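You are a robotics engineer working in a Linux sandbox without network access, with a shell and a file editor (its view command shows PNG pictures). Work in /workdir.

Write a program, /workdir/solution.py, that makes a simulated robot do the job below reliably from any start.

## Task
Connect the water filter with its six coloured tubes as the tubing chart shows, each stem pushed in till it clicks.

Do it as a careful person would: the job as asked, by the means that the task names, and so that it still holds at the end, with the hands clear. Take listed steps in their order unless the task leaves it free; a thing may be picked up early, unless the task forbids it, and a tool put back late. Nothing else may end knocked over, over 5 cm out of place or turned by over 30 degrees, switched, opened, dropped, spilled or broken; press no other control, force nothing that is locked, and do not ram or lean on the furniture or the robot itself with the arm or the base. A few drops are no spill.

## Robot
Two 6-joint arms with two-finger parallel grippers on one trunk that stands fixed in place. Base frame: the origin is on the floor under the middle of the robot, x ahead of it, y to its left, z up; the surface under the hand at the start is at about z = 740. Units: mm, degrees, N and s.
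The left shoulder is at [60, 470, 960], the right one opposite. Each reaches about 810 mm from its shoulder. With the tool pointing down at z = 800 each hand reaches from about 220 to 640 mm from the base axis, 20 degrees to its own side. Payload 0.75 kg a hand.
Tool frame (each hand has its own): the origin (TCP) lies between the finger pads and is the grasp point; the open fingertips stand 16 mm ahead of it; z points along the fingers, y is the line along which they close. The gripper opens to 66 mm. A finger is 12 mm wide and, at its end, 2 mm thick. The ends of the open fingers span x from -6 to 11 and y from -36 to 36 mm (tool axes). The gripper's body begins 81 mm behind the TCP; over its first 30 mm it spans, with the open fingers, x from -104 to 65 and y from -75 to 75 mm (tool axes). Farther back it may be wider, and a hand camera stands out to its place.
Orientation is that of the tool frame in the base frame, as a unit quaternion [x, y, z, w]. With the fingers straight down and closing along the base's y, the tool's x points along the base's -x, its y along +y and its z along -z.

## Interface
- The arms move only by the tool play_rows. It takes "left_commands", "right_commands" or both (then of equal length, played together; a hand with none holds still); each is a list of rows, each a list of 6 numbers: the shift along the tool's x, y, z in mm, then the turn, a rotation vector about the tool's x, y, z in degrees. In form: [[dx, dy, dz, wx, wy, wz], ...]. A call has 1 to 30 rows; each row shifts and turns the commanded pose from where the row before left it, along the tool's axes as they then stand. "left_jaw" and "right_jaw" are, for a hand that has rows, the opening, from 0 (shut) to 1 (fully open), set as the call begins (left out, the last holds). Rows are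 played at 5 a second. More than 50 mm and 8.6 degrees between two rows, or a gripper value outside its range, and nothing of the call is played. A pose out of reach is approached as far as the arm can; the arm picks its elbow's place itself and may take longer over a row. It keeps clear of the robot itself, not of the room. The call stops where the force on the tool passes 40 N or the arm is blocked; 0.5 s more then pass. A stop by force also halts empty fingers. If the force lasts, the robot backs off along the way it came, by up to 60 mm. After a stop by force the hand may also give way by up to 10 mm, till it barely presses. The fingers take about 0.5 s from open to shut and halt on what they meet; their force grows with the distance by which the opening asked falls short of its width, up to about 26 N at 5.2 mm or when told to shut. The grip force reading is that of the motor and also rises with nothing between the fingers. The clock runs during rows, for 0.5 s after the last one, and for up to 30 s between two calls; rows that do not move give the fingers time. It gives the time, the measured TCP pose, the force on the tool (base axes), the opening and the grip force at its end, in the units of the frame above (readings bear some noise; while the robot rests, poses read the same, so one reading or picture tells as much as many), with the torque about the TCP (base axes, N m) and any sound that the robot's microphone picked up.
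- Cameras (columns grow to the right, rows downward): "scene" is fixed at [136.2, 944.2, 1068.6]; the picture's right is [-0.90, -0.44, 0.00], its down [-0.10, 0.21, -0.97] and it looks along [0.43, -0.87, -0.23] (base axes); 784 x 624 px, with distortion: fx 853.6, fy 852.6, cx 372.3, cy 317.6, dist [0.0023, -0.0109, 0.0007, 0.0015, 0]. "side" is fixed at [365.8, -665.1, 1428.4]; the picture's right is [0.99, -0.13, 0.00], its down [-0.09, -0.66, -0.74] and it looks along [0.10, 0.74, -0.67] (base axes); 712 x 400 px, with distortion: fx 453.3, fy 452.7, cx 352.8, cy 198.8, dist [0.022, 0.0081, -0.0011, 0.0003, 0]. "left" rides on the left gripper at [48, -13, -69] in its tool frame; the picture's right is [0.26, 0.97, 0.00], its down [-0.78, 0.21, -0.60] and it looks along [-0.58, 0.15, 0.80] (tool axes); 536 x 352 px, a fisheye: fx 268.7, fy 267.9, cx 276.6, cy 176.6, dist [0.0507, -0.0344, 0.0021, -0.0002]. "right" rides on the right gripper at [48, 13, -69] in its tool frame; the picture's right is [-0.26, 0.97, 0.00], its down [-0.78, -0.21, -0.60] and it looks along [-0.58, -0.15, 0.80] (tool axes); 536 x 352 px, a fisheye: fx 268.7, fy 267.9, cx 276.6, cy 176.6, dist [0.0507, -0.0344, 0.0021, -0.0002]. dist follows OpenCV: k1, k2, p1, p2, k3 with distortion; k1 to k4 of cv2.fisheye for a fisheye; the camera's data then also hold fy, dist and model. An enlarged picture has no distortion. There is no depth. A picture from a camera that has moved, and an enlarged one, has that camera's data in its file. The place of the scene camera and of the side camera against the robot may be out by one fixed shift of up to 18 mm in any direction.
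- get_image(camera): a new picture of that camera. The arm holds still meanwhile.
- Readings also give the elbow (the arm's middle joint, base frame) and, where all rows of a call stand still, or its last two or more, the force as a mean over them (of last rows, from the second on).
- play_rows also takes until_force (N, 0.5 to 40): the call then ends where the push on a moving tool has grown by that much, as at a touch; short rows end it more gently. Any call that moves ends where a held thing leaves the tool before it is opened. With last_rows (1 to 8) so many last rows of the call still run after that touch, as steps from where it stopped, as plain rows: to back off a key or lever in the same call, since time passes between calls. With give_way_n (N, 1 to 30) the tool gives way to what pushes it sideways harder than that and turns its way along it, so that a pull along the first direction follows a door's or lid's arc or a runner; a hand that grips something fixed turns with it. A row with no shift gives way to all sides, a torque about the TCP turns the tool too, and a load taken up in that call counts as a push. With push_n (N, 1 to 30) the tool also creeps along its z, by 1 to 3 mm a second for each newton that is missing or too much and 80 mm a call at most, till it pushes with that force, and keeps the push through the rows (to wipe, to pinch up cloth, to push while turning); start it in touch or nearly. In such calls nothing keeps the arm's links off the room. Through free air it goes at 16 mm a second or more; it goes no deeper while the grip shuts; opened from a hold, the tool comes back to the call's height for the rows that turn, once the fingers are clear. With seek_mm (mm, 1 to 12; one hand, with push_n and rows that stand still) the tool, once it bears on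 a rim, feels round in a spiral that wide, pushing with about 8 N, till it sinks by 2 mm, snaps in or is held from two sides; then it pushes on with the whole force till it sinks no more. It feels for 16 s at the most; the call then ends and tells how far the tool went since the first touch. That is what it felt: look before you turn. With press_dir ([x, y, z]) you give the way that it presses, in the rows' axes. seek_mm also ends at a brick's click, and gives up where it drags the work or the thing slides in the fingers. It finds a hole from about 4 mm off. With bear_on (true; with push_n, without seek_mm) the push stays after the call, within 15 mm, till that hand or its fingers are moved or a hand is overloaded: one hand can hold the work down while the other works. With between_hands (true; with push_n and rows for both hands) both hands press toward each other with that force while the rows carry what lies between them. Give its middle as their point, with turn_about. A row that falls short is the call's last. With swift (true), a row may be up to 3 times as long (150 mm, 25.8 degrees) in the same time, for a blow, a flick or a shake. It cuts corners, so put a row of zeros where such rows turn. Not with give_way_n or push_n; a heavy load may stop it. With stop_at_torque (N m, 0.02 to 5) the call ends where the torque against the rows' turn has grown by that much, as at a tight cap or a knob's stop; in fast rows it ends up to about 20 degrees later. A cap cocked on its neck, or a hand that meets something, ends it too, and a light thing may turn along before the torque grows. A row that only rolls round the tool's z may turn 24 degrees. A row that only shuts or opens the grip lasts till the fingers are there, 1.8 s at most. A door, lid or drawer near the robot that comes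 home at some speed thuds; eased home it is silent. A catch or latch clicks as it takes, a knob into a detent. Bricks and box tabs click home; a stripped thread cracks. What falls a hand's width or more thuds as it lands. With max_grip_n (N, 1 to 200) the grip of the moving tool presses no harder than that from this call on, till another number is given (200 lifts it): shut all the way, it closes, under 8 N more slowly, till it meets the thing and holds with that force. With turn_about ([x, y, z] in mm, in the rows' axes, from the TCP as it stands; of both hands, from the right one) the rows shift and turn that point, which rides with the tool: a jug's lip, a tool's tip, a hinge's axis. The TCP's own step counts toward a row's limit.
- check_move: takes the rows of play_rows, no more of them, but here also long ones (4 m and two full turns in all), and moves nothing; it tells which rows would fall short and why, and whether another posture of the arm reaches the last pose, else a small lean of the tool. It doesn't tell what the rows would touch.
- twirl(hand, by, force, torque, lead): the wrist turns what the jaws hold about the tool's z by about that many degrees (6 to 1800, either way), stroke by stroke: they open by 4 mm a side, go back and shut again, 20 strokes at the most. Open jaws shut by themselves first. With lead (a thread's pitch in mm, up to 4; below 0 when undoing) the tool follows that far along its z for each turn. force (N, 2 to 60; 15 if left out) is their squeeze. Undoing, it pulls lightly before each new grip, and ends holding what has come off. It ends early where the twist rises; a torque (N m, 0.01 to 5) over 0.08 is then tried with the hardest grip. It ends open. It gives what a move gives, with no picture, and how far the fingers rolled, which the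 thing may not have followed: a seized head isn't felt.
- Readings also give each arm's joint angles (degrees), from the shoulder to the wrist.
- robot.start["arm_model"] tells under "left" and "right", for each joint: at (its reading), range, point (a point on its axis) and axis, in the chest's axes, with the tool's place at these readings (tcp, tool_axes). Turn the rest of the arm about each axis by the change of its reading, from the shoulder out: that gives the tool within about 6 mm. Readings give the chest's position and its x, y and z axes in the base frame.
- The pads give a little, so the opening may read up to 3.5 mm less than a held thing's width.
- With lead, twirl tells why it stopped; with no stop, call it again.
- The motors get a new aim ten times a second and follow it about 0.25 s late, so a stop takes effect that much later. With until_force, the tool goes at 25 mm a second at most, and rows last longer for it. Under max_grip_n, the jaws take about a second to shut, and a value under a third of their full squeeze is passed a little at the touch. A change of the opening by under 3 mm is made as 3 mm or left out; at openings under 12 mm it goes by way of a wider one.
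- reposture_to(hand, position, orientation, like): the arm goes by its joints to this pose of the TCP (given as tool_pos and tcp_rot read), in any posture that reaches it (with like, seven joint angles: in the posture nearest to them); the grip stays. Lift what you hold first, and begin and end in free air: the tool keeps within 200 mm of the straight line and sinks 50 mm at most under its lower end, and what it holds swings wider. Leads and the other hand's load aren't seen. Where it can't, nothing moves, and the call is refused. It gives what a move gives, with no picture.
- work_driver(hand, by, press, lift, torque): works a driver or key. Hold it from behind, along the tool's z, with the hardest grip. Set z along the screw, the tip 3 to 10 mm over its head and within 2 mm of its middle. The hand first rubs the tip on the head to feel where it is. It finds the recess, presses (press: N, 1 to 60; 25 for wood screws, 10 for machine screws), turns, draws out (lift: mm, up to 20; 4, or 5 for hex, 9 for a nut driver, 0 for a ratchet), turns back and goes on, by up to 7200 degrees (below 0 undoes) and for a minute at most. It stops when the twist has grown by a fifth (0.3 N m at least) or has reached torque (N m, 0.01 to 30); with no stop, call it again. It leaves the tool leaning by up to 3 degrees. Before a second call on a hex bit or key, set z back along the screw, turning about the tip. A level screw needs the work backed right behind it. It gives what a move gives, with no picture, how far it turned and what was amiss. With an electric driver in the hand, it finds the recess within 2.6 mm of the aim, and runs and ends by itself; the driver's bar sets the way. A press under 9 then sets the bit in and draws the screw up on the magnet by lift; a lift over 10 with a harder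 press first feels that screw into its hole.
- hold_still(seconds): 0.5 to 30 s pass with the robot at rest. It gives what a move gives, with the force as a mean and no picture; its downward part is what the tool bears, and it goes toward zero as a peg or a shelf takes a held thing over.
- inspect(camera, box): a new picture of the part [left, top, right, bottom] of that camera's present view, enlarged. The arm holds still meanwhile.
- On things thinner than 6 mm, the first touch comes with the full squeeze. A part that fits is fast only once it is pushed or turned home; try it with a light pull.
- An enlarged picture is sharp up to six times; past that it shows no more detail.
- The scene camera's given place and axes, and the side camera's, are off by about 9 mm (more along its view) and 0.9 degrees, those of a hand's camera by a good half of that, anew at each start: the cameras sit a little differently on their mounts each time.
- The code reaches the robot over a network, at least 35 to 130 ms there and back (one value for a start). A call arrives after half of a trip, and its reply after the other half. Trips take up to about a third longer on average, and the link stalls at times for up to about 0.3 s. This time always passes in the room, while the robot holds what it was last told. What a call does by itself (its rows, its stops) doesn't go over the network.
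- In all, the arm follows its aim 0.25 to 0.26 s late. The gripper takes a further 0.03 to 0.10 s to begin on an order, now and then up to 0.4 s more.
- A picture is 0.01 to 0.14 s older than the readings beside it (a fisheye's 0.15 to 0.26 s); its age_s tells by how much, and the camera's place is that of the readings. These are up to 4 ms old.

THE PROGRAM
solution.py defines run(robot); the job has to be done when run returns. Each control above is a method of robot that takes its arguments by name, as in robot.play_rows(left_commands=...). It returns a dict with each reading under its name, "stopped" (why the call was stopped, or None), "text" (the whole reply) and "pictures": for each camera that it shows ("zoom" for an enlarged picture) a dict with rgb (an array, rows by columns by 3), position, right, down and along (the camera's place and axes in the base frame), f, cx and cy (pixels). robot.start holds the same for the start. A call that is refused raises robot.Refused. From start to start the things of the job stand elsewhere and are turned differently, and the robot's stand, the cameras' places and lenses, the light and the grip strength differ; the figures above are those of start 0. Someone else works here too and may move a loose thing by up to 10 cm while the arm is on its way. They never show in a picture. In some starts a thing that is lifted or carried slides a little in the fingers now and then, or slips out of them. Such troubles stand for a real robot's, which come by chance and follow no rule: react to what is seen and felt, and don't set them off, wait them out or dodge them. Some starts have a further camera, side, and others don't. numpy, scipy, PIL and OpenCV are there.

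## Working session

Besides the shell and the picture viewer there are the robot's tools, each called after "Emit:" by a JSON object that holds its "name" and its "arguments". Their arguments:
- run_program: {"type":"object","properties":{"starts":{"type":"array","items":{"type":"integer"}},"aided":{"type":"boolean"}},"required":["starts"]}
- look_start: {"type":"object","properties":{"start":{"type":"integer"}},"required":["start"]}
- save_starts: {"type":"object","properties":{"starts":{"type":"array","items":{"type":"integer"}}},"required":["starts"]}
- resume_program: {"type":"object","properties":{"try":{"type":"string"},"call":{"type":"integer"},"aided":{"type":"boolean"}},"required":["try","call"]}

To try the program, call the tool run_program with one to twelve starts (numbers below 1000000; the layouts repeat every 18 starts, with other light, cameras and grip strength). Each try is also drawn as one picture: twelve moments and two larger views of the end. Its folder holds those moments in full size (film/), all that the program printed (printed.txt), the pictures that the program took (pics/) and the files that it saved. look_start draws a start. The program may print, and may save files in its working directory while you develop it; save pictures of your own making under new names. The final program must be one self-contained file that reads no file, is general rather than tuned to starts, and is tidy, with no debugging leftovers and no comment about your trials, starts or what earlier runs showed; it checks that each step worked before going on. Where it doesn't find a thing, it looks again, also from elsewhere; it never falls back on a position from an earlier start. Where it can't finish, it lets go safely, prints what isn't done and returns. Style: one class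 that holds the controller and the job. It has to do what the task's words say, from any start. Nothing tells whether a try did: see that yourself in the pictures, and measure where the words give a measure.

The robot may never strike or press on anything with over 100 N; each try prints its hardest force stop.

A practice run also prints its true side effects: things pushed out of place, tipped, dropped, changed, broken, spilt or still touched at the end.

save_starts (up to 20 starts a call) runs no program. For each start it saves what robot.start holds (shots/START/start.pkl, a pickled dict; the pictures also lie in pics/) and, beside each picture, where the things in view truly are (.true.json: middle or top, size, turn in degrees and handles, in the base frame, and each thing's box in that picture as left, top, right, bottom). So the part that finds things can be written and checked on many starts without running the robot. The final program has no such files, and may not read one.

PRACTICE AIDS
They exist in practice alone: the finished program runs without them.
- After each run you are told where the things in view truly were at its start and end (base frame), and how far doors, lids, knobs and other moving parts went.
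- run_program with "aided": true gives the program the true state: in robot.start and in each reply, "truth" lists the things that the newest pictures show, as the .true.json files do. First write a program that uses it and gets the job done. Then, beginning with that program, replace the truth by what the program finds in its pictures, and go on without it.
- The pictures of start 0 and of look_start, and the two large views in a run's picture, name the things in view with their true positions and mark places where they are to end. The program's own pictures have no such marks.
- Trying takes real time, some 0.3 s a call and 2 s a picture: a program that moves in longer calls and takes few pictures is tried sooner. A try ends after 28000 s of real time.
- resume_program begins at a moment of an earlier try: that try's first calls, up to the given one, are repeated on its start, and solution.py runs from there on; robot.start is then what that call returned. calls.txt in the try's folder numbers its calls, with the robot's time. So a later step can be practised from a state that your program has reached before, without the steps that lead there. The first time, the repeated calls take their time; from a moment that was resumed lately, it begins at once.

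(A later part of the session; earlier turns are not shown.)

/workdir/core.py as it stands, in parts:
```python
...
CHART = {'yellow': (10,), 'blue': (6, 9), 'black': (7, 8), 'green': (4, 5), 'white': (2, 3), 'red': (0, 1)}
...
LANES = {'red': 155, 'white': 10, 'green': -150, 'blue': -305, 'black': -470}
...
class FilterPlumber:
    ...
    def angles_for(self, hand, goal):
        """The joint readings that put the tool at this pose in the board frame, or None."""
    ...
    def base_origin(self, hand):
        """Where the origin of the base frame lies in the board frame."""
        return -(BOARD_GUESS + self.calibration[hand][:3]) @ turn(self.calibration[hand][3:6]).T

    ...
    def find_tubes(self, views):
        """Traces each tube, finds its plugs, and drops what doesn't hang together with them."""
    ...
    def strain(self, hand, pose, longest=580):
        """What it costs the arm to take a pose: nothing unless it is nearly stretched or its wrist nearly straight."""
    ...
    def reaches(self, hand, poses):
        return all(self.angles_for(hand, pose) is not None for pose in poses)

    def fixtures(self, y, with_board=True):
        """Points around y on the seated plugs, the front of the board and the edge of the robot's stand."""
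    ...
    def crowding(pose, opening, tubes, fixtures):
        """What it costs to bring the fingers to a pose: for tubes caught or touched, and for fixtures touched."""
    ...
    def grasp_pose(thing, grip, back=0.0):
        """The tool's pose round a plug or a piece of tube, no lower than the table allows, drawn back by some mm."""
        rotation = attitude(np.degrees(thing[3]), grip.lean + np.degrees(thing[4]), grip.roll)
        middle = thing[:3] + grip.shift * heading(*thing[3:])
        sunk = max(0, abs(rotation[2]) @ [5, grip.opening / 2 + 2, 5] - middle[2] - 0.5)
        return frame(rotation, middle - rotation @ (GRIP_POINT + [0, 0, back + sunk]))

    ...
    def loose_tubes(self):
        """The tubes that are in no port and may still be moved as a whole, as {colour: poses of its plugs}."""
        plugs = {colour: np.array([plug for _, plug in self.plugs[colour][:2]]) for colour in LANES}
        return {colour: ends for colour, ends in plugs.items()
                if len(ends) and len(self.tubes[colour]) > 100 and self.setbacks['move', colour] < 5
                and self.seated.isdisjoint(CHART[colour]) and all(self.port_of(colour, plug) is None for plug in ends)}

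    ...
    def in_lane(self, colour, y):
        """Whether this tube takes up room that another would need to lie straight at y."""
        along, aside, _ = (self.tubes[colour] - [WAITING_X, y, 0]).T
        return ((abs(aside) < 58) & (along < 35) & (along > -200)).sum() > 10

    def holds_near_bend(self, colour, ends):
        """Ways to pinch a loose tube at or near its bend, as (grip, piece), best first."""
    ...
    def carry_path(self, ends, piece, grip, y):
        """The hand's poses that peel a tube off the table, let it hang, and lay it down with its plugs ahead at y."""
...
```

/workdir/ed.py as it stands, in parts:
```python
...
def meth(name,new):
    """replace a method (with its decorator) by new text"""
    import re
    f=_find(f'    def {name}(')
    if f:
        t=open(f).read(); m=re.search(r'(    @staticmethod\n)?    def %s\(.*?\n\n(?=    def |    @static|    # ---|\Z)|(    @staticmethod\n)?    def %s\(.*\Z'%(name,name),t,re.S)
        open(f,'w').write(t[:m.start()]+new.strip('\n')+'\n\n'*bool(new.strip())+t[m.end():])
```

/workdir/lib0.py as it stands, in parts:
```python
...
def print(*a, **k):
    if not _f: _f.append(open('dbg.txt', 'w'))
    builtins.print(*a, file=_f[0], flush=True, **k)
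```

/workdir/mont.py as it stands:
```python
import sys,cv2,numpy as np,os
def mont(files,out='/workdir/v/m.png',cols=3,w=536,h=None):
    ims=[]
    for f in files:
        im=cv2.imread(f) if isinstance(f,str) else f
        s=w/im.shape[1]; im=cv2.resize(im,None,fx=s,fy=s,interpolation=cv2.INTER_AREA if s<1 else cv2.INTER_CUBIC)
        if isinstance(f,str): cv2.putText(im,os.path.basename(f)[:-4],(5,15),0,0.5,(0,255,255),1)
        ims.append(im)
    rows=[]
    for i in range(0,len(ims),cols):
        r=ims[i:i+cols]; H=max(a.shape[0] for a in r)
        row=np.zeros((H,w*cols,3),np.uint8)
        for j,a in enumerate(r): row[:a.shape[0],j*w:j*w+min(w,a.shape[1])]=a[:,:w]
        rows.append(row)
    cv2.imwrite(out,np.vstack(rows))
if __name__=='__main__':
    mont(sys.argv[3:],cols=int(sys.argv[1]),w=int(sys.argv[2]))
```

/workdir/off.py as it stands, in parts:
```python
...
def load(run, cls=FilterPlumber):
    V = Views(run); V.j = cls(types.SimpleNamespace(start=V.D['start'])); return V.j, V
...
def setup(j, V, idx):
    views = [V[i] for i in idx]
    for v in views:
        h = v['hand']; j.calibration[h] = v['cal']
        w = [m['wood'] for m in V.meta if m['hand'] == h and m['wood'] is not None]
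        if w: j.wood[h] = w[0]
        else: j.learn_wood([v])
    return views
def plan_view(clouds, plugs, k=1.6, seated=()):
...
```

```bash
cd /workdir; cat src/3cam.py src/4plug.py
```

```text
    # ---------------------------------------------------------------- cameras

    def look(self, hand, point, size, shade=0.45):
        """An enlarged picture, size pixels of the camera's view wide, around a point given in the tool's axes."""
        lens, ray = self.lens[hand], unit(carry(np.linalg.inv(self.mount[hand]), point))
        middle = np.array([lens['cx'], lens['cy']]) + lens['f'] * np.arccos(ray[2]) * unit(ray[:2])
        corner = np.clip(middle - size / 2, 0, np.array(lens['rgb'].shape[1::-1]) - size).astype(int).tolist()
        view = dict(self.robot.inspect(camera=hand, box=corner + [edge + size for edge in corner])['pictures']['zoom'])
        view.update(hand=hand, shade=shade, read=self.read_pose(hand), opening=self.reading[hand + '_gripper_width'],
                    jacobian=self.forward(hand, np.radians(self.reading[hand + '_joint angles'])[JOINTS])[1])
        view['log'] = np.log(view['rgb'].astype(np.float32) + 8)
        view['light'] = view['log'].mean(2)
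        view['open'] = self.beside_fingers(view)
        return view

    def true_pose(self, hand, read, jacobian, calibration=None):
        """Where in the board frame the tool is when it reads so."""
        board_shift, board_turn, joints, tool_shift, tool_turn = np.split(
            self.calibration[hand] if calibration is None else calibration, [3, 6, 10, 13])
        twist = jacobian[..., 1:5] @ joints
        bent = Rotation.from_rotvec(twist[..., 3:]).as_matrix() @ read[..., :3, :3]
        pose = read.copy()
        pose[..., :3, :3] = turn(board_turn) @ bent @ turn(tool_turn)
        pose[..., :3, 3] = (read[..., :3, 3] + twist[..., :3] + bent @ tool_shift
                            - BOARD_GUESS - board_shift) @ turn(board_turn).T
        return pose

    def camera(self, view):
        return self.true_pose(view['hand'], view['read'], view['jacobian']) @ self.mount[view['hand']]

    def pixels(self, view, points):
        return project(view, carry(np.linalg.inv(self.camera(view)), points))

    @staticmethod
    def finger_outline(side, opening, length):
        """Corners of a finger's outline as the hand's camera sees it, back to this length from its tip."""
        corners = np.array([[5 + 0.2 * length, 2 + 0.45 * length, 16 - length], [5, 2, 16], [5, 0, 16],
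                            [-5, 0, 16], [-5 - 0.35 * length, 0.1 * length, 16 - length]])
        return (corners + [0, opening / 2, 0]) * [1, side, 1]

    def beside_fingers(self, view):
        """1 where the picture shows the room and 0 where it shows the hand's own fingers."""
        mask = np.ones(view['light'].shape, np.float32)
        for side in (1, -1):
            root = np.array([[-40, 10, -60], [-20, 60, -60], [20, 60, -20]]) + [0, view['opening'] / 2, 0]
            outline = np.vstack([self.finger_outline(side, view['opening'], 40), root * [1, side, 1]])
            corners = project(view, carry(np.linalg.inv(self.mount[view['hand']]), outline))
            cv2.fillPoly(mask, [np.clip(corners, -9000, 9000).astype(np.int32)], 0)
        return cv2.erode(mask, np.ones((9, 9)))

    def find_fingers(self, hand, views):
        """Corrects the camera's place on the hand from where it sees the fingertips."""
        mount = self.mount[hand]

        def score(shifts, scale):
            total = 0.0
            for view in views:
                light = blur(view['light'], scale / 2)
                for side in (1, -1):
                    corners = self.finger_outline(side, view['opening'], 15)
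                    edges = np.array([np.linspace(a, b, 8)[1:-1] for a, b in zip(corners, corners[1:])])
                    seen = project(view, (edges - mount[:3, 3] - shifts[:, None, None]) @ mount[:3, :3])
                    along = unit(seen[:, :, -1:] - seen[:, :, :1])
                    outward = side * scale * np.stack([-along[..., 1], along[..., 0]], -1)
                    contrast = sample(light, seen + outward) - sample(light, seen - outward)
                    total = total + np.tanh(contrast).mean(2) @ [0.3, 0.05, 0.35, 0.3]
            return total / (2 * len(views))

        shift, quality = evolve(score, np.zeros(3), np.full(3, 5.0), (12, 5, 1.5))
        if quality > 0.3:
            mount[:3, 3] += shift
        return quality

    # ---------------------------------------------------------------- ports

    def find_rings(self, view, centre, reach, pitch, scale=1.0):
        """Ring-like spots on the plane of the ports near centre, as (support from 0 to 1, point), best first."""
        margin = int(np.ceil(10 * scale / pitch))
        across, up = (np.arange(-n, n + 1) * pitch for n in (np.array(reach) / pitch).astype(int) + margin)
        grid = centre + np.stack(np.broadcast_arrays(0.0, across[None], up[:, None]), -1)
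        patch = blur(sample(view['light'], self.pixels(view, grid), np.nan), 0.8)
        slope_up, slope_across = np.nan_to_num(np.gradient(patch, pitch))
        strength = np.hypot(slope_up, slope_across) + 0.05
        offsets = np.arange(-margin, margin + 1) * pitch
        radius = np.hypot(offsets[None], offsets[:, None]) + 1e-6
        weight = sum(sign * np.exp(-0.5 * ((radius - edge * scale) / (0.6 * pitch)) ** 2) for edge, sign in RING_EDGES)
        weight = weight / abs(weight).sum() / radius
        support = (cv2.filter2D(slope_across / strength, -1, weight * offsets[None])
                   + cv2.filter2D(slope_up / strength, -1, weight * offsets[:, None]))
        peaks = (support == cv2.dilate(support, np.ones((margin, margin)))) & (support > 0.15)
        rings = []
        for row, column in np.argwhere(peaks[margin:-margin, margin:-margin]) + margin:
            lines = support[row, column - 1:column + 2], support[row - 1:row + 2, column]
            finer = [0.5 * (a - c) / (a - 2 * b + c - 1e-9) for a, b, c in lines]
            rings.append((support[row, column], grid[row, column] + np.r_[0, finer] * pitch))
        return sorted(rings, key=lambda ring: -ring[0])

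    def note_port(self, view, port, point):
        camera = self.camera(view)
        ray = unit((point - camera[:3, 3]) @ camera[:3, :3])
        self.sightings[view['hand']].append((view['read'], view['jacobian'], PORTS[port], ray))

    def calibrate(self, hand):
        """Fits the hand's calibration to all its sightings of ports; gives each sighting's miss in mm."""
        reads, jacobians, ports, rays = map(np.array, zip(*self.sightings[hand]))

        def misses(scaled):
            cameras = self.true_pose(hand, reads, jacobians, scaled * CALIBRATION_SPREAD) @ self.mount[hand]
            local = np.einsum('nij,ni->nj', cameras[:, :3, :3], ports - cameras[:, :3, 3])
            return np.cross(local, rays), np.linalg.norm(local, axis=1, keepdims=True)

        def residuals(scaled):
            miss, distance = misses(scaled)
            miss = miss / (0.15 + 0.001 * distance)
            return np.r_[(miss / (1 + (miss ** 2).sum(1, keepdims=True) / 9) ** 0.25).ravel(), scaled]

        scaled = least_squares(residuals, self.calibration[hand] / CALIBRATION_SPREAD).x
        self.calibration[hand] = scaled * CALIBRATION_SPREAD
        return np.linalg.norm(misses(scaled)[0], axis=1)

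    @staticmethod
    def match_ports(points):
        """The largest set of these points that is spaced like the row of ports, as {port: point}."""
        best, along = {}, PORTS[:, 1]
        for first in points:
            for second in points[abs(first[1] - points[:, 1] - 80) < 52]:
                for port in range(len(PORTS) - 1):
                    stretch = (first[1] - second[1]) / (along[port] - along[port + 1])
                    if not 0.6 < stretch < 1.6 or abs(first[2] - second[2]) > 0.2 * (first[1] - second[1]):
                        continue
                    match = {port: first, port + 1: second}
                    for other in sorted(set(range(len(PORTS))) - set(match), key=lambda k: abs(k - port - 0.5)):
                        near = sorted(match, key=lambda k: abs(k - other))[:3]
                        line = np.polyfit(along[near], [match[k] for k in near], 1)
                        distance = np.linalg.norm(points - line[0] * along[other] - line[1], axis=1)
                        if distance.min() < 2 + 0.07 * abs(along[other] - along[near[0]]):
                            match[other] = points[distance.argmin()]
                    best = max(best, match, key=len)
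        return best

    def find_board(self, views):
        """Gives the hand its first calibration from pictures of the row of ports, all taken from one place."""
        view = views[0]
        centre = np.array([0.0, self.camera(view)[1, 3], PORT_HEIGHT])
        rings = sorted((ring for part in views for scale in (0.75, 0.87, 1.0, 1.15, 1.32)
                        for ring in self.find_rings(part, centre, (520, 100), 0.7, scale)[:12]), key=lambda r: -r[0])
        points = []
        for support, point in rings:
            if support > 0.4 and all(np.linalg.norm(point - other) > 8 for other in points):
                points.append(point)
        match = self.match_ports(np.array(points[:25]).reshape(-1, 3))
        if len(match) >= 7:
            for port, point in match.items():
                self.note_port(view, port, point)
            if np.median(self.calibrate(view['hand'])) < 1.0:
                return True
        self.sightings[view['hand']].clear()
        self.calibration[view['hand']][:] = 0
        return False

    def sight_ports(self, view, reach, ports=range(len(PORTS))):
        """Refines the hand's calibration with the open ports that this picture shows."""
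        camera, count = self.camera(view), 0
        for port in ports:
            ray = PORTS[port] - camera[:3, 3]
            distance = np.linalg.norm(ray)
            if ray[0] > 0.35 * distance and distance < 1.4 * view['f']:
                rings = self.find_rings(view, PORTS[port], (reach, reach), np.clip(distance / view['f'], 0.25, 0.5))
                if rings and rings[0][0] > 0.5:
                    self.note_port(view, port, rings[0][1])
                    count += 1
        if count:
            self.calibrate(view['hand'])
        return count

    # ---------------------------------------------------------------- plugs

    def learn_wood(self, views):
        """Takes the table's colour as the measure for a camera's brightness and colour cast."""
        x, y = np.meshgrid(np.arange(-250, -30, 3), np.arange(-700, 100, 3))
        colours = []
        for view in views:
            pixels = self.pixels(view, np.stack([x, y, 0 * x], -1))
            colours.append(sample(view['log'], pixels)[sample(view['open'], pixels) > 0.99])
        self.wood[views[0]['hand']] = np.median(np.vstack(colours), axis=0)

    def colours(self, view):
        """For each pixel, how much it looks like each tube."""
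        if 'colours' not in view:
            red, green, blue = np.moveaxis(blur(view['log'], 0.8) - self.wood[view['hand']], -1, 0)
            light, warm, cool = (red + green + blue) / 3 + view['shade'], red - green + 0.22, blue - green - 0.42
            plain = ramp(warm, -0.3, -0.15) * ramp(warm, 0.45, 0.25) * ramp(cool, 0.4, 0.25)
            view['colours'] = dict(
                red=ramp(warm, 0.45, 0.7) * ramp(cool, -0.8, -0.6),
                green=ramp(warm, -0.03, -0.25) * ramp(cool, -0.05, -0.25),
                blue=ramp(cool, 0.15, 0.35),
                yellow=ramp(cool, -0.72, -0.98) * ramp(warm, -0.1, 0.05) * ramp(warm, 0.7, 0.55),
                black=ramp(light, -0.2, -0.55) * plain * ramp(cool, -0.43 - 0.15 * view['shade'], -0.28) * ramp(cool, 0.26, 0.14),
                white=ramp(cool, -0.34, -0.2) * ramp(light, -0.25, 0.0) * plain)
        return view['colours']

    def tube_mask(self, view, colour):
        """The pixels of a tube's colour in a survey; for black and white, without wide areas and thin gleams or fringes."""
        if ('mask', colour) not in view:
            mask = self.colours(view)[colour] * view['open']
            if colour in ('black', 'white'):
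                middle = self.camera(view)[1, 3]
                corners = np.clip([[0, 1, 0], [0, -1, 0], [-1, -1, 0], [-1, 1, 0]] * np.array([500, 450, 0]) + [0, middle, 0], *TABLE)
                table = cv2.fillPoly(np.zeros_like(mask), [self.pixels(view, corners).astype(np.int32)], 1)
                if colour == 'black':
                    mask = np.maximum(mask, cv2.erode(cv2.dilate(mask, np.ones((3, 3))), np.ones((3, 3))))
                rivals = self.colours(view)['blue'] + self.colours(view)['black'] * (colour == 'white')
                thick = cv2.dilate(cv2.erode(mask, np.ones((4, 4)), anchor=(1, 1)), np.ones((4, 4)), anchor=(2, 2))
                wide = cv2.dilate(blur(mask, 12), np.ones((21, 21)))
                mask = np.where(cv2.dilate(rivals, np.ones((9, 9))) > 0.5, thick, mask) * table * ramp(wide, 0.7, 0.6)
            view['mask', colour] = mask
        return view['mask', colour]

    def trace_tube(self, views, colour):
        """Points in space on a tube and its plugs: each pixel of its colour, at the height on which the views agree."""
        heights = np.arange(3.0, 110, 3)
        layers = [np.dstack([blur(self.tube_mask(view, colour), 2), view['open']]) for view in views]
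        cloud = [np.zeros((0, 3))]
        for view in views:
            camera = self.camera(view)
            pixels = 2 * np.argwhere(self.tube_mask(view, colour)[::2, ::2] > 0.5)[:, ::-1] - [view['cx'] - 0.5, view['cy'] - 0.5]
            rays = np.c_[pixels / view['f'], np.ones(len(pixels))] @ camera[:3, :3].T
            points = camera[:3, 3] + rays[:, None] * ((heights - camera[2, 3]) / rays[:, 2:])[..., None]
            points = points[(points[:, -1, 0] < 0) & (points[:, 0, 0] > TABLE[0, 0] - 60)][:3000]
            if not len(points):
                continue
            votes = sum(sample(layer, self.pixels(other, points))
                        for other, layer in zip(views, layers) if other is not view) + np.zeros(points.shape[:2] + (2,))
            tree = cKDTree(points[:, 0])
            near = tree.sparse_distance_matrix(tree, 16, output_type='coo_matrix')
            near.data = np.exp(-near.data ** 2 / 60)
            company = near @ np.ones(len(points))
            agreed, seen = (near @ votes[..., k] / company[:, None] for k in (0, 1))
            agreement = (agreed + 0.06) / (seen + 0.2) - 0.0015 * heights
            points = points[np.arange(len(points)), agreement.argmax(1)]
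            cloud.append(points[(agreement.max(1) > 0.25) & (company > 8) & (points[:, 0] < -11)])
        cloud = np.vstack(cloud)
        return cloud[np.unique((cloud / [1.5, 1.5, 6]).round(), axis=0, return_index=True)[1]]

    @staticmethod
    def attached(cloud, anchors):
        """The part of a cloud that hangs together with any of these points."""
        tree = cKDTree(np.vstack([anchors, cloud])[:, :2])
        labels = connected_components(tree.sparse_distance_matrix(tree, 20, output_type='coo_matrix'), directed=False)[1]
        return cloud[np.isin(labels[len(anchors):], labels[:len(anchors)])]

    def lies_across(self, views, upper, lower):
        """How much of one tube is seen with another coming out on both its sides, as where it lies on that one."""
        points = self.tubes[upper][cKDTree(self.tubes[lower][:, :2]).query(self.tubes[upper][:, :2])[0] < 8]
        offsets = np.multiply.outer([7, 12], heading(np.radians(np.arange(0, 180, 15)), np.zeros(12))).reshape(-1, 3)
        count = 0.0
        for view in views if len(points) else ():
            above, below = (ramp(blur(self.tube_mask(view, colour), 2), 0.6, 0.8) for colour in (upper, lower))
            one, other = (sample(below, self.pixels(view, points[:, None] + side * offsets)) for side in (1, -1))
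            count += (sample(above, self.pixels(view, points[:, None])) * one * other).max(1).sum()
        return count

    @staticmethod
    def spot_plugs(cloud, colour):
        """The parts of a tube's cloud that are shaped like a plug, as (likeness, rough pose), best first."""
        squash = np.array([1, 1, 0.15])
        tree = cKDTree(cloud * squash)

        def filled(centres, offsets):
            places = centres.reshape((-1,) + (1,) * (offsets.ndim - 1) + (3,)) + offsets
            return (tree.query(places * squash, distance_upper_bound=2.2)[0] < 2.2).mean(-1)

        yaws = np.radians(np.arange(-180, 180, 10))
        ahead, aside = heading(yaws, 0 * yaws), heading(yaws + np.pi / 2, 0 * yaws)
        centres = cloud[filled(cloud, 6.5 * ahead[::3]) > 0.6]
        centres = centres[np.unique((centres / [2.5, 2.5, 12]).round(), axis=0, return_index=True)[1]]

        def zone(lengths, widths):
            return filled(centres, np.stack([a * ahead + b * aside for a in lengths for b in widths], 1))

        match = (zone((-9, -3, 3, 9), (-7, 7)) + 0.3 * zone((-20, -28, -36), (0,)) - 0.5 * zone((-6, 6), (-13, 13))
                 - 0.4 * zone((-20, 19), (-7.5, 7.5)) - 0.3 * zone((35, 40) if colour == 'white' else (19, 26), (0,)))
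        plugs = []
        for index in np.argsort(-match, axis=None)[:(match > 0.6).sum()]:
            centre, yaw = centres[index // len(yaws)], yaws[index % len(yaws)]
            if all(np.linalg.norm(centre - plug[:3]) > 12 or np.cos(yaw - plug[3]) < -0.5 for _, plug in plugs):
                plugs.append((match.flat[index], np.r_[centre[:2], max(centre[2], BODY_RADIUS), yaw, 0]))
        return plugs[:6]

    def leads_into(self, colour, port):
        """Whether the last survey shows this tube running up to the port."""
        return (abs(self.tubes[colour] - PORTS[port] - [-45, 0, -2]) < [15, 9, 14]).all(1).sum() > 30

    def find_plugs(self, views, colour):
        """The plugs of a tube that these views show, as (belief, pose), best first."""
        stuck = {port: np.r_[PORTS[port] - [17, 0, 0], 0, 0] for port in CHART[colour] if self.leads_into(colour, port)}
        roughs = [(likeness, rough) for likeness, rough in self.spot_plugs(self.tubes[colour], colour)
                  if all(np.linalg.norm(rough[:3] - plug[:3]) > 25 for plug in stuck.values())]
        roughs += [(1.0, plug) for port, plug in stuck.items() if port not in self.seated]
        found = []
        for likeness, rough in roughs:
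            ends = rough[:3] + np.outer([-BODY_END, 0, BODY_END], heading(*rough[3:]))
            showing = [view for view in views if sample(view['open'], self.pixels(view, ends)).min() > 0.5]
            showing = sorted(showing, key=lambda view: abs(self.camera(view)[1, 3] - rough[1]))[:3]
            if showing and (TABLE[0, :2] < rough[:2]).all() and rough[1] < TABLE[1, 1]:
                spread = np.array([2.5, 2, 3 if len(showing) > 1 else 0.5, 0.15, 0.06 if rough[2] < 13 else 0.2])
                plug, fit = self.fit_plug(showing, [self.camera(view) for view in showing], colour, rough, spread)
                along, aside, _ = ((self.tubes[colour] - plug[:3]) @ turn([0, 0, plug[3]])).T
                fan = (abs(np.hypot(along, aside) - 42) < 5) & (abs(aside) < 25)
                tail = min(1, (fan & (along < 0)).sum() / 10) - min(1, (fan & (along > 0)).sum() / 10)
                doubts = sum(kind == colour and np.linalg.norm(place - plug[:3]) < 15 for kind, place in self.doubts)
                found.append((fit + 0.4 * (likeness - 1) + 0.2 * (tail - 1) - 0.1 * doubts, plug))
        found.sort(key=lambda entry: -entry[0])
        return [(belief, plug) for k, (belief, plug) in enumerate(found)
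                if belief > 0.3 and all(np.linalg.norm(plug[:3] - other[:3]) > 13 for _, other in found[:k])]

    @staticmethod
    def plug_outline(plugs, eye, grown):
        """Points on the outlines of plugs seen from eye, grown by some mm: body sides and ends, stem sides and tip."""
        middle, axis = plugs[:, None, :3], heading(plugs[:, 3], plugs[:, 4])[:, None]
        sight = unit(middle + BODY_END * axis - eye)
        aside = unit(np.cross(axis, sight))
        slant = (axis * sight).sum(-1, keepdims=True)
        steep = np.sqrt(np.maximum(1 - slant ** 2, 0.05))
        upward = np.sign(slant) * np.cross(axis, aside)

        def sides(first, last, radius):
            steps = first + (last - first) * np.linspace(0, 1, 8)[:, None]
            return np.concatenate([middle + steps * axis + side * (radius + grown) * aside for side in (1, -1)], 1)

        def end(at, radius, degrees):
            angles = np.radians(degrees)[:, None]
            rim = np.sin(angles) * (radius + grown) * aside + np.sign(at) * np.cos(angles) * radius * upward
            return middle + (at + np.sign(at) * grown * np.cos(angles) / steep) * axis + rim

        hidden = np.clip(BODY_END + 7 * np.maximum(slant, 0) / steep + 1, 0, STEM_END - 2)
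        return (sides(-BODY_END + 2, BODY_END - 2, BODY_RADIUS),
                end(-BODY_END + 0.9, BODY_RADIUS - 0.2, [-75, -65, -55, -45, 45, 55, 65, 75]),
                end(BODY_END - 0.3, BODY_RADIUS - 0.25, np.linspace(-70, 70, 12)),
                sides(hidden, STEM_END - 1, STEM_RADIUS),
                end(STEM_END - 0.8, STEM_RADIUS, np.linspace(-70, 70, 10)))

    def fit_plug(self, views, cameras, colour, start, spread, held=False):
        """The plug's pose that best explains the pictures, and how well it does so, from 0 to 1."""
        weights = 0.25, 0.15, 0.2, 0.2, 0.2
        if not held and self.port_of(colour, start) is not None:
            weights, spread = (0.45, 0.3, 0.25), np.array([3, 0.7, 0.4, 0.02, 0.02])

        def score(plugs, scale):
            total = 0.0
            for view, camera in zip(views, cameras):
                eye, colours = camera[:3, 3], self.colours(view)
                zoom = view['f'] / np.linalg.norm(start[:3] - eye)
                scale = max(scale, 1.3 / zoom)
                if ('layers', colour, scale) not in view:
                    seen = 1.0 if held else view['open']
                    layers = np.dstack([colours[colour] * seen, colours['white'] * seen]), view['log']
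                    view['layers', colour, scale] = [blur(layer, 0.5 * scale * zoom) for layer in layers]
                kinds, log = view['layers', colour, scale]
                parts = [self.plug_outline(plugs, eye, grown) for grown in (-scale, scale)]
                inner, outer = (project(view, (np.concatenate(part, 1) - eye) @ camera[:3, :3]) for part in parts)
                within, without = sample(kinds, inner), sample(kinds, outer)
                step = sample(log, inner) - sample(log, outer)
                step = abs(step.mean(-1)) + 2 * abs(step[..., 2] - step[..., 0])
                edge = step / (step + 0.25)
                body = within[..., 0] * (edge + 1 - without[..., 0]) / 2
                stem = within[..., 1] * edge * (1 if colour == 'white' else 1 - without[..., 0])
                bounds = np.cumsum([0] + [part.shape[1] for part in parts[0]])
                for k, weight in enumerate(weights):
                    total = total + weight * (body if k < 3 else stem)[:, bounds[k]:bounds[k + 1]].mean(1)
            return total / len(views) - 0.004 * (((plugs - start) / spread) ** 2).sum(1)

        return evolve(score, start, spread, (1.6, 0.7, 0.2), size=100)
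```

```bash
cd /workdir; cat t29.py dev.py e0.py mk.sh sum.py st.sh; cat ed.py
```

```text
# simulate the sorting on logged back-row surveys
from off import *
import sys
def perceive(j,views):
    for colour, ports in CHART.items():
        j.tubes[colour] = j.trace_tube(views, colour); j.plugs[colour] = j.find_plugs(views, colour)
        anchors = [plug[:3] for _, plug in j.plugs[colour][:len(ports)]] + [PORTS[port] - [35, 0, 0] for port in j.seated.intersection(ports)]
        if anchors: j.tubes[colour] = j.attached(j.tubes[colour], anchors)
if __name__=='__main__':
  for r in sys.argv[1:]:
    j,V=load(glob.glob(f'runs/02[78]_start{r}')[0]); views=setup(j,V,V.D['steps'][1]['views']); j.find_tubes(views)
    B={c:j.beneath(views,c) for c in CHART}; j.beneath=lambda v,c:B[c]; out=[]; t=time.time()
    for k in range(10):
        st=j.choose_move(views)
        if not st: break
        c,ends,piece,g,y=st[1]; out.append(f'{c}>{y}({g.hand[0]}{g.lean},{g.roll} c{g.cost:.0f})'); j.setbacks['move',c]+=1; B[c]=[]
        for o in B: B[o]=[x for x in B[o] if x!=c]
        L=185 if c=='blue' else 155; a=np.linspace(0,np.pi,40); x=np.arange(-80-L+34,-68,1.5)
        U=np.vstack([np.c_[x,0*x+34],np.c_[x,0*x-34],np.c_[-80-L+34-34*np.sin(a),34*np.cos(a)]]); U=np.vstack([U+d for d in ((0,0),(2,2),(-2,-2),(2,-2))])
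        j.tubes[c]=np.c_[U+[0,y],0*U[:,0]+5]; j.plugs[c]=[(1,np.array([-80,y+s*34,7.5,0,0.])) for s in (1,-1)]
    print(r,f'{time.time()-t:.0f}s',' '.join(out),'LEFT',list(j.untidy(views)),flush=True)

# ======== development harness ========
import pickle, builtins, time, traceback, sys
def fl(a, n=1): return ' '.join(f'{float(x):.{n}f}' for x in np.ravel(a))
np.set_printoptions(precision=2, suppress=True, linewidth=220)
_log = []
def dbg(*a, **k):
    if not _log: _log.append(open('dbg.txt', 'w'))
    builtins.print(*a, file=_log[0], flush=True, **k)
class Proxy:
    def __init__(s, robot):
        s.robot = robot; s.start = robot.start; s.Refused = robot.Refused; s.n = 0; s.calls = []; s.truth = robot.start.get('truth')
    def __getattr__(s, name):
        f = getattr(s.robot, name)
        def g(**k):
            r = f(**k); s.n += 1
            if r.get('truth'): s.truth = r['truth']
            s.calls.append((name, k, {a: b for a, b in r.items() if a != 'pictures'}))
            return r
        return g
class Dev(FilterPlumber):
    def __init__(s, robot):
        s.views = []; s.moves = []; s.steps = []; s.hole = PORTS[0]; s.found = {}
        super().__init__(robot)
    def look(s, hand, *a, **k):
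        v = super().look(hand, *a, **k); v['n'] = s.robot.n; v['tag'] = sys._getframe(1).f_code.co_name; v['truth'] = s.robot.truth; v['i'] = len(s.views)
        v['cal'] = s.calibration[hand].copy(); v['mount'] = s.mount[hand].copy(); v['wood'] = s.wood.get(hand)
        s.views.append({k: x for k, x in v.items() if k in ('f','cx','cy','hand','read','opening','jacobian','n','tag','truth','i','cal','mount','wood','shade')})
        return v
    def fit_plug(s, views, cameras, colour, start, spread, held=False):
        p, f = super().fit_plug(views, cameras, colour, start, spread, held)
        s.views[views[-1]['i']].setdefault('fits', []).append(dict(camera=cameras[-1], colour=colour, start=start, spread=spread, held=held, plug=p.copy(), fit=f))
        if views[-1]['tag'] != 'survey': dbg(f"  v{views[-1]['i']} {'held' if held else views[-1]['tag']} {colour} {fl(p[:3])} {fl(np.degrees(p[3:]))} fit {f:.2f}" + (f' tip {fl(s.tip(p))} w {views[-1]["opening"]}' if held else ''))
        return p, f
    def see_hole(s, view, port):
        r = super().see_hole(view, port); s.views[view['i']]['hole'] = r
        dbg('    hole', None if r is None else fl(r - PORTS[port])); s.hole = PORTS[port] if r is None else r
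        return r
    def find_fingers(s, h, v):
        m = s.mount[h][:3, 3].copy(); q = super().find_fingers(h, v); dbg('fingers', h, f'{q:.2f}', fl(s.mount[h][:3, 3] - m)); return q
    def get_bearings(s, h):
        r = super().get_bearings(h)
        if r:
            m = s.calibrate(h); c = s.calibration[h]; dbg('cal', h, len(m), f'{np.median(m):.2f} {m.max():.2f}', fl(c[:3] + BOARD_GUESS), '|', fl(np.degrees(c[3:10])), '|', fl(c[10:13]), fl(np.degrees(c[13:])))
        return r
    def survey(s, *a):
        v = super().survey(*a); s.surveys.append(dict(views=[x['i'] for x in v], plugs=dict(s.plugs), tubes={c: p.astype(np.float16) for c, p in s.tubes.items()})); return v
    def next_step(s):
        before = set(s.seated); t = time.process_time(); s.surveys = []; r = super().next_step()
        s.steps.append(dict(s.surveys[-1], surveys=s.surveys, seated=before, setbacks=Counter(s.setbacks), n=s.robot.n,
                            step=r and (0, r[0].__name__, [tuple(a) if isinstance(a, Grip) else a for a in r[1]])))
        dbg(f'STEP {len(s.steps) - 1} views {s.surveys[0]["views"][0]}-{s.surveys[-1]["views"][-1]} call {s.robot.n} t {s.reading["t"]:.0f} cpu {time.process_time() - t:.0f} seated {sorted(s.seated)}' + (f' REOPENED {before - s.seated}' if before - s.seated else ''))
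        if r and r[0].__name__ == 'move':
            c, ends, piece, g, y = r[1]; dbg(f'MOVE {c} port {y} cost 0 at {fl(piece[:3], 0)} {np.degrees(piece[3]):.0f} grip {g.cost:.0f} {g.hand} {fl(g[2:], 0)}')
        elif r:
            a = r[1]; g = a[3]; dbg(f'{r[0].__name__.upper()} {a[0]} port {a[2]} cost 0 at {fl(a[1][:3], 0)} {fl(np.degrees(a[1][3:]), 0)} grip {g.cost:.0f} {g.hand} {fl(g[2:], 0)}' + (f' -> {fl(a[4][:3, 3], 0)}' if len(a) > 4 else ''))
        s.save(); return r
    def pinch(s, colour, piece, grip):
        r = super().pinch(colour, piece, grip); dbg('  pinch', None if r is None else fl(r[:3] - piece[:3])); return r
    def connect(s, colour, plug, port, *a):
        s.hole = PORTS[port]; r = super().connect(colour, plug, port, *a); dbg('RESULT', colour, port, port in s.seated, 'call', s.robot.n); return r
    def grip(s, h, *a):
        w = super().grip(h, *a); dbg('  grip', w, 'call', s.robot.n); return w
    def trace(s, h, held, hole, gap, off=None):
        t = carry(s.where(h), s.tip(held)) - s.hole
        if off is not None: dbg(f'      push {gap:.0f} tip {fl(t)} grip {fl(off)} F {fl(s.reading.get(h + "_mean force", s.reading[h + "_force"]), 0)}', 'CLICK' * s.clicked)
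        elif gap < 5: dbg(f'     gap {gap} tip {fl(t)} F {fl(s.reading[h + "_force"], 0)}')
    def go(s, h, goal, *a, **k):
        if s.angles_for(h, goal) is None: dbg('   UNREACHABLE', sys._getframe(1).f_code.co_name, h, fl(goal[:3, 3], 0))
        return super().go(h, goal, *a, **k)
    def play(s, h, goal, *a, **k):
        q0 = s.inverse(h, s.read_pose(h)); c0 = s.inverse(h, s.aim[h]); r = super().play(h, goal, *a, **k); who = sys._getframe(1).f_code.co_name
        s.moves.append((h, who, q0, c0, s.inverse(h, s.read_pose(h)), s.inverse(h, goal), r, s.robot.n, s.reading[h + '_force'], s.reading[h + '_gripper_width']))
        if not r: dbg('   STOP', s.robot.n, s.reading['stopped'])
        if 'thud' in s.reading['text']: dbg('   THUD', s.robot.n)
        return r
    def save(s):
        st = dict(s.robot.start); st['pictures'] = {k: {a: b for a, b in p.items() if a != 'rgb'} for k, p in st['pictures'].items()}
        pickle.dump(dict(start=st, views=s.views, calls=s.robot.calls, moves=s.moves, steps=s.steps), open('D.pkl', 'wb'))
def run(robot):
    d = Exp(Proxy(robot))
    try: d.work()
    except Exception: dbg(traceback.format_exc()); builtins.print('EXC', traceback.format_exc()[-300:])
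    d.save(); builtins.print('seated', len(d.seated), 'steps', len(d.steps))
Exp = Dev
#!/bin/bash
cd /workdir; cat src/[1-9]*.py > core.py; if [ $# -gt 0 ]; then cat core.py dev.py "$@" > solution.py; fi
# one line per run: the steps and how they ended
import sys,re
for run in sys.argv[1:]:
    T=open(run+'/dbg.txt').read().split('STEP ')[1:]; out=[]
    if 'Traceback' in open(run+'/dbg.txt').read(): out.append('EXC')
    for s in T:
        k=s.split()[0]; m=re.search(r'(CONNECT|SHIFT|MOVE) (\w+) port (-?\d+) cost (\S+)',s); ro='!REOPEN' if 'REOPENED' in s else ''
        if not m: out.append(f'{k}:-{ro}'); continue
        g=re.search(r'  grip ([\d.]+) call',s); n=len(re.findall('gap -5',s)); U='U' if 'UNREACH' in s else ''
        g=(list(re.finditer(r'  grip ([\d.]+) call',s)) or [None])[-1]; U+='S'*('STOP' in s)+'T'*('THUD' in s)
        if m[1]!='CONNECT': r='' if g and float(g[1])>3 and float(g[1])<7.5 else f'(w{g[1] if g else "-"})'; out.append(f'{k}:{m[1][0].lower()}{m[2][:3]}{m[3]}{r}{U}{ro}')
        else:
            ok='True call' in s
            why='' if ok else '(nofit)' if not g and 'STOP' not in s else '(stop)' if not g else f'(w{g[1]})' if not 11<float(g[1])<16.5 else '(push)' if 'push' in s else '(enter)' if n else '(held)' if 'held' in s else '(lift)'
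            out.append(f'{k}:{m[2][:3].upper() if ok else m[2][:3]}{m[3]}{"x%d"%n if n>1 else ""}{why}{U}{ro}')
    print(run[5:],' '.join(out))
#!/bin/bash
# st.sh run:step ... : log of steps
for a in "$@"; do r=${a%%:*}; k=${a##*:}; if [[ $r == *_* ]]; then d=runs/${r/_/_start}; else d=$(ls -d runs/*_start$r | tail -1); fi; echo "== $a"; awk -v k=$k '/^STEP/{on=($2==k); next} on' $d/dbg.txt | grep -v "gap 4\|push [1235] " | cut -c1-140; done
import glob
def _find(a):
    hits=[f for f in sorted(glob.glob('/workdir/src/*.py'))+['/workdir/dev.py'] if a in open(f).read()]
    hits=[f for f in hits if 'src' in f] or hits
    if len(hits)!=1 or open(hits[0]).read().count(a)!=1: print('!!! FAILED',hits,a[:70]); return None
    return hits[0]
def sub(a,b):
    f=_find(a)
    if f: t=open(f).read(); open(f,'w').write(t.replace(a,b,1))
def cut(a,b,new,f=None):
    f=f or _find(a)
    if f:
        t=open(f).read(); i=t.index(a); k=t.find(b,i+1) if b else len(t)
        if k<0: k=len(t); print('(to end of file)',a[:40])
        open(f,'w').write(t[:i]+new+t[k:])
def meth(name,new):
    """replace a method (with its decorator) by new text"""
    import re
    f=_find(f'    def {name}(')
    if f:
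        t=open(f).read(); m=re.search(r'(    @staticmethod\n)?    def %s\(.*?\n\n(?=    def |    @static|    # ---|\Z)|(    @staticmethod\n)?    def %s\(.*\Z'%(name,name),t,re.S)
        open(f,'w').write(t[:m.start()]+new.strip('\n')+'\n\n'*bool(new.strip())+t[m.end():])
```

```bash
cd /workdir; nproc; (for s in 18 19 32; do python3 t29.py $s & done; wait); cat off.py | head -40; cat tv.py
```

```text
2
32 3s blue>-325(l18,0 c2) white>5(l5,0 c1) red>155(l5,-15 c10) LEFT ['green']
18 3s red>155(l5,0 c1) blue>-175(l5,-15 c2) green>-280(l5,0 c1) green>-280(l5,0 c1) blue>-175(l5,0 c1) green>-280(l5,0 c1) blue>-175(l5,0 c1) green>-280(l5,0 c1) blue>-175(l5,0 c1) green>-280(l5,0 c1) LEFT ['blue']
19 5s red>155(l5,0 c1) blue>-205(l5,0 c1) blue>-205(l5,0 c1) green>-310(l5,-15 c4) blue>-205(l5,0 c1) green>-310(l5,15 c2) blue>-205(l5,0 c1) green>-310(l5,15 c2) blue>-205(l5,0 c1) LEFT ['green']
import pickle, glob, os, time, numpy as np, cv2, types
from core import *
from mont import mont
np.set_printoptions(precision=2, suppress=True, linewidth=220)
class Views:
    def __init__(s, run):
        s.D = pickle.load(open(run + '/D.pkl', 'rb')); s.files = [f for f in sorted(glob.glob(run + '/pics/*zoom*.png'), key=lambda f: int(os.path.basename(f).split('_')[0])) if not os.path.basename(f).startswith('000')]
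        s.meta = s.D['views']
    def __len__(s): return len(s.meta)
    def __getitem__(s, i):
        v = dict(s.meta[i]); v['rgb'] = cv2.imread(s.files[i])[..., ::-1].copy(); v['log'] = np.log(v['rgb'].astype(np.float32) + 8); v['light'] = v['log'].mean(2); v['i'] = i; v.setdefault('shade', 0.0 if v['tag'] == 'station' else .45)
        s.j.mount[v['hand']] = v['mount']; v['open'] = s.j.beside_fingers(v)
        return v
    def where(s, **k): return [i for i, m in enumerate(s.meta) if all(m.get(a) == b for a, b in k.items())]
def load(run, cls=FilterPlumber):
    V = Views(run); V.j = cls(types.SimpleNamespace(start=V.D['start'])); return V.j, V
def dots(im, uv, c=(0, 255, 0), r=1):
    for p in np.reshape(uv, (-1, 2)):
        if np.isfinite(p).all() and abs(p).max() < 5000: cv2.circle(im, (int(round(p[0] * 8)), int(round(p[1] * 8))), int(r * 8), c, -1, cv2.LINE_AA, 3)
    return im
def bgr(v): return v['rgb'][..., ::-1].copy()
def fl(a, n=2): return ' '.join(f'{float(x):.{n}f}' for x in np.ravel(a))

PEN = dict(red=(0, 0, 255), green=(0, 170, 0), blue=(255, 60, 0), yellow=(0, 200, 230), black=(0, 0, 0), white=(255, 255, 255))
def setup(j, V, idx):
    views = [V[i] for i in idx]
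    for v in views:
        h = v['hand']; j.calibration[h] = v['cal']
        w = [m['wood'] for m in V.meta if m['hand'] == h and m['wood'] is not None]
        if w: j.wood[h] = w[0]
        else: j.learn_wood([v])
    return views
def plan_view(clouds, plugs, k=1.6, seated=()):
    im = np.full((int(530 * k), int(1020 * k), 3), 150, np.uint8)
    top = lambda p: np.stack([(240 - p[..., 1]) * k, (10 - p[..., 0]) * k + 110 * k], -1); side = lambda p: np.stack([(240 - p[..., 1]) * k, (105 - p[..., 2]) * k], -1)
    for i, p in enumerate(PORTS): cv2.putText(im, str(i), tuple(top(p).astype(int).tolist()), 0, .5, (0, 255, 0) if i in seated else (60, 60, 60), 2)
    for c, P in clouds.items(): dots(im, top(P), PEN[c], 1); dots(im, side(P), PEN[c], .6)
    for c, L in plugs.items():
        for f, p in L:
            a, b = top(p[:3] - 12 * heading(*p[3:])).astype(int).tolist(), top(p[:3] + 28 * heading(*p[3:])).astype(int).tolist()
# tv.py cols width run:step[:which]... : the take/held views of steps
from off import *
import sys,re
cols,w=int(sys.argv[1]),int(sys.argv[2]); ims=[]; cache={}
for a in sys.argv[3:]:
    r,k,*which=a.split(':'); run=r if '/' in r else sorted(glob.glob(f'runs/*_start{r}'))[-1] if '_' not in r else 'runs/'+r.replace('_','_start')
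    if run not in cache: cache[run]=load(run)
    j,V=cache[run]; S=V.D['steps']; k=int(k); idx=list(range(S[k]['views'][-1]+1, S[k+1]['views'][0] if k+1<len(S) else len(V)))
    if which and which[0]=='s': p=S[k]['step'][2][1]; idx=sorted(S[k]['views'],key=lambda i:abs(j.camera(setup(j,V,[i])[0])[1,3]-p[1]))[:1]
    elif which: idx=[idx[int(x)] for x in which[0].split(',') if -len(idx)<=int(x)<len(idx)]
    for i in idx:
        v=setup(j,V,[i])[0]; im=bgr(v); F=v.get('fits',[])
        if v['tag']=='survey':
            F=[]; c=j.pixels(v,p[:3][None])[0]; e=j.pixels(v,(p[:3]+28*heading(*p[3:]))[None])[0]; cv2.arrowedLine(im,tuple(c.astype(int).tolist()),tuple(e.astype(int).tolist()),(255,0,255),1,cv2.LINE_AA)
            c=np.clip(c,150,im.shape[0]-150).astype(int); im=cv2.resize(im[c[1]-150:c[1]+150,c[0]-150:c[0]+150],(640,640),interpolation=cv2.INTER_CUBIC)
        im=(255*(im/255.)**.75).astype(np.uint8)
        for f in F:
            cam=f['camera']; dots(im,project(v,carry(np.linalg.inv(cam),np.concatenate(j.plug_outline(f['plug'][None],cam[:3,3],0),1))),(255,0,255),1.5)
        cv2.putText(im,f"{r}:{k} v{i} "+' '.join(f"{f['fit']:.2f}" for f in F),(5,30),0,1,(0,255,255),2); ims.append(im)
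mont(ims,cols=cols,w=w)
```

```bash
cd /workdir; cat > /tmp/e.py <<'EOF'
from ed import *
meth('choose_move','''
    def places_for(self, colour, untidy, beneath):
        """Where an untidy tube may be laid, as (cost, y): near its lane, or anywhere that clears the way for others."""
        others, places = [other for other in untidy if other != colour], []
        hinders = any(other in beneath or self.in_lane(colour, LANES[other]) for other in others)
        now = abs(self.tubes[colour][:, 1].mean() - LANES[colour])
        for y in range(-520, 176, 15):
            miss, met = abs(y - LANES[colour]), {other for other in CHART if other != colour and self.in_lane(other, y)}
            aside = all(abs(y - LANES[other]) > 80 for other in others)
            if miss <= 45 and not met:
                places.append((0.3 * miss, y))
            elif aside and not met and (hinders or miss < now - 60):
                places.append((40 + 0.1 * miss, y))
            elif aside and hinders and met <= set(self.loose_tubes()) - set(untidy):
                places.append((60 + 0.1 * miss + 30 * len(met), y))
        return sorted(places)

    def choose_move(self, views):
        """The best move of an untidy tube toward its lane, topmost tubes first, as (action, arguments), or None."""
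        untidy, best = self.untidy(views), (np.inf, None)
        beneath = {colour: self.beneath(views, colour) for colour in CHART}
        for colour, ends in untidy.items():
            if any(colour in beneath[other] and other not in beneath[colour] for other in CHART):
                continue
            holds = self.holds_near_bend(colour, ends)
            for base, y in self.places_for(colour, untidy, beneath[colour]):
                base += 15 * self.setbacks['move', colour]
                for grip, piece in holds:
                    if base + grip.cost > best[0] or grip.cost > 60:
                        break
                    path = self.carry_path(ends, piece, grip, y)
                    cost = base + grip.cost + max(self.strain(grip.hand, pose) for pose in path[::2] + path[5::5])
                    if cost < best[0]:
                        cost += self.crowding(path[-1], grip.opening, np.zeros((0, 3)), self.fixtures(y))
                    if cost < best[0] and self.reaches(grip.hand, path + [self.grasp_pose(piece, grip, 120)]):
                        best = cost, (self.move, (colour, ends, piece, grip, y))
        return best[1]
''')
EOF
python3 /tmp/e.py 2>&1 || PYTHONPATH=. python3 /tmp/e.py; ./mk.sh; (python3 t29.py 18 19 20 21 22 23 24 25 26 & python3 t29.py 27 28 29 30 31 32 33 34 35; wait) | sort -n
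```

```text
18 1s red>155(l5,0 c1) green>-55(l5,0 c1) blue>-310(l5,0 c1) green>-145(l5,15 c18) LEFT []
19 1s red>155(l5,0 c1) blue>-55(l5,0 c1) green>-160(l18,-15 c5) blue>-310(l30,0 c3) LEFT []
20 1s red>155(l5,-15 c2) blue>-310(r18,15 c3) green>-175(r30,0 c3) LEFT []
21 2s red>155(l5,0 c1) white>5(l5,0 c1) green>-115(l30,15 c5) blue>-310(l18,0 c2) LEFT []
22 1s red>155(l18,0 c2) green>-115(l30,0 c3) blue>-310(l30,-15 c5) LEFT []
23 2s black>-475(r18,0 c2) white>65(l5,15 c2) red>170(l5,0 c1) white>5(l5,0 c1) blue>-55(l5,0 c1) green>-160(l30,-15 c5) blue>-310(l18,0 c2) LEFT []
24 1s red>155(l5,0 c1) green>-145(l30,0 c9) blue>-310(l30,0 c3) LEFT []
25 2s black>-490(r5,15 c2) red>155(l5,-15 c20) white>5(l5,0 c1) blue>-265(l5,0 c1) green>-145(l30,0 c3) LEFT []
26 1s red>155(l18,0 c2) blue>-250(l30,0 c3) green>-145(l18,-15 c4) blue>-310(l30,0 c3) LEFT []
27 1s red>155(l5,0 c1) green>-145(l18,0 c2) LEFT []
28 1s red>155(l30,-15 c5) blue>-250(l30,-15 c5) green>-400(r30,15 c5) green>-145(l30,0 c3) blue>-310(l30,-15 c5) LEFT []
29 2s red>155(l5,0 c1) white>5(l5,0 c1) green>-100(l30,15 c5) blue>-310(l30,0 c3) LEFT []
30 1s blue>-280(l5,0 c1) white>50(l5,0 c1) red>155(l5,0 c1) green>-145(l18,0 c2) LEFT []
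31 1s red>155(l5,0 c1) black>-475(l30,0 c3) green>-145(l18,-15 c3) LEFT []
32 1s blue>-325(l18,0 c2) white>5(l5,0 c1) red>155(l5,-15 c10) LEFT ['green']
33 1s red>155(l18,0 c2) green>-145(l30,15 c5) blue>-310(r5,15 c17) LEFT []
34 1s red>155(l5,0 c1) green>-145(l30,0 c3) black>-475(r30,15 c5) LEFT []
35 2s red>155(l5,-15 c3) blue>-280(l18,0 c2) green>-145(l30,15 c5) LEFT []
```

```bash
cd /workdir; grep -c "def places_for" core.py; cat > t30.py <<'EOF'
from off import *
j,V=load(glob.glob('runs/02[78]_start32')[0]); views=setup(j,V,V.D['steps'][1]['views']); j.find_tubes(views)
print(j.base_origin('left'), {c:j.beneath(views,c) for c in CHART})
cv2.imwrite('v/m.png',cv2.resize(plan_view(j.tubes,j.plugs),None,fx=.6,fy=.6))
c='green'; ends=j.loose_tubes()[c]; print(ends)
H=j.holds_near_bend(c,ends); print(len(H))
for g,p in H[:12]:
    path=j.carry_path(ends,p,g,-150); print(g,p,[round(j.strain(g.hand,q)) if j.strain(g.hand,q)<1e9 else 'inf' for q in path], [int(j.angles_for(g.hand,q) is not None) for q in path])
EOF
python3 t30.py
```

```text
1
[-578.92 -369.78 -746.81] {'yellow': [], 'blue': ['white', 'red'], 'black': [], 'green': [], 'white': [], 'red': []}
[[ -43.53 -457.69    5.39    0.03   -0.05]
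 [ -45.6  -389.89    8.94    0.05   -0.06]]
114
Grip(cost=np.float64(0.5076133400878404), hand='right', lean=5, roll=0, shift=0, opening=24) [-199.31 -424.81    3.      1.5     0.  ] [0, 0, 0, 4, 'inf', 'inf', 'inf', 'inf', 'inf', 'inf', 'inf'] [1, 1, 1, 1, 0, 0, 0, 0, 0, 0, 0]
Grip(cost=np.float64(0.5249910907214315), hand='right', lean=5, roll=0, shift=0, opening=24) [-195.46 -444.53    3.      2.08    0.  ] [0, 0, 0, 5, 'inf', 'inf', 'inf', 'inf', 'inf', 'inf', 'inf'] [1, 1, 1, 1, 1, 0, 0, 0, 0, 0, 0]
Grip(cost=np.float64(0.968997322593492), hand='right', lean=5, roll=0, shift=0, opening=24) [-195.07 -410.97    3.      1.07    0.  ] [0, 0, 1, 5, 'inf', 'inf', 'inf', 'inf', 'inf', 'inf', 'inf'] [1, 1, 1, 1, 0, 0, 0, 0, 0, 0, 0]
Grip(cost=np.float64(1.8076133400878405), hand='right', lean=18, roll=0, shift=0, opening=24) [-199.31 -424.81    3.      1.5     0.  ] [0, 0, 0, 0, 4, 'inf', 'inf', 'inf', 'inf', 'inf', 'inf'] [1, 1, 1, 1, 1, 0, 0, 0, 0, 0, 0]
Grip(cost=np.float64(1.8076133400878405), hand='left', lean=18, roll=0, shift=0, opening=24) [-199.31 -424.81    3.     -1.65    0.  ] [5, 6, 'inf', 'inf', 'inf', 0, 0, 0, 0, 0, 0] [1, 1, 1, 0, 0, 1, 1, 1, 1, 1, 1]
Grip(cost=np.float64(1.8249910907214315), hand='right', lean=18, roll=0, shift=0, opening=24) [-195.46 -444.53    3.      2.08    0.  ] [0, 0, 0, 3, 'inf', 'inf', 'inf', 'inf', 'inf', 'inf', 'inf'] [1, 1, 1, 1, 1, 0, 0, 0, 0, 0, 0]
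Grip(cost=np.float64(1.8249910907214315), hand='left', lean=18, roll=0, shift=0, opening=24) [-195.46 -444.53    3.     -1.06    0.  ] [5, 7, 'inf', 'inf', 'inf', 0, 0, 0, 0, 1, 9] [1, 1, 1, 0, 0, 1, 1, 1, 1, 1, 1]
Grip(cost=np.float64(2.0076133400878406), hand='right', lean=5, roll=-15, shift=0, opening=24) [-199.31 -424.81    3.      1.5     0.  ] [0, 0, 0, 0, 4, 'inf', 'inf', 'inf', 'inf', 'inf', 'inf'] [1, 1, 1, 1, 1, 0, 0, 0, 0, 0, 0]
Grip(cost=np.float64(2.0076133400878406), hand='right', lean=5, roll=15, shift=0, opening=24) [-199.31 -424.81    3.      1.5     0.  ] [0, 1, 5, 'inf', 'inf', 'inf', 'inf', 'inf', 'inf', 'inf', 'inf'] [1, 1, 1, 0, 0, 0, 0, 0, 0, 0, 0]
Grip(cost=np.float64(2.0076133400878406), hand='left', lean=5, roll=15, shift=0, opening=24) [-199.31 -424.81    3.     -1.65    0.  ] [5, 'inf', 'inf', 'inf', 'inf', 0, 0, 0, 0, 1, 9] [1, 1, 1, 0, 0, 1, 1, 1, 1, 1, 1]
Grip(cost=np.float64(2.0249910907214312), hand='right', lean=5, roll=-15, shift=0, opening=24) [-195.46 -444.53    3.      2.08    0.  ] [0, 0, 0, 0, 2, 'inf', 'inf', 'inf', 'inf', 'inf', 'inf'] [1, 1, 1, 1, 1, 0, 0, 0, 0, 0, 0]
Grip(cost=np.float64(2.0249910907214312), hand='right', lean=5, roll=15, shift=0, opening=24) [-195.46 -444.53    3.      2.08    0.  ] [2, 4, 'inf', 'inf', 'inf', 'inf', 'inf', 'inf', 'inf', 'inf', 'inf'] [1, 1, 1, 0, 0, 0, 0, 0, 0, 0, 0]
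```

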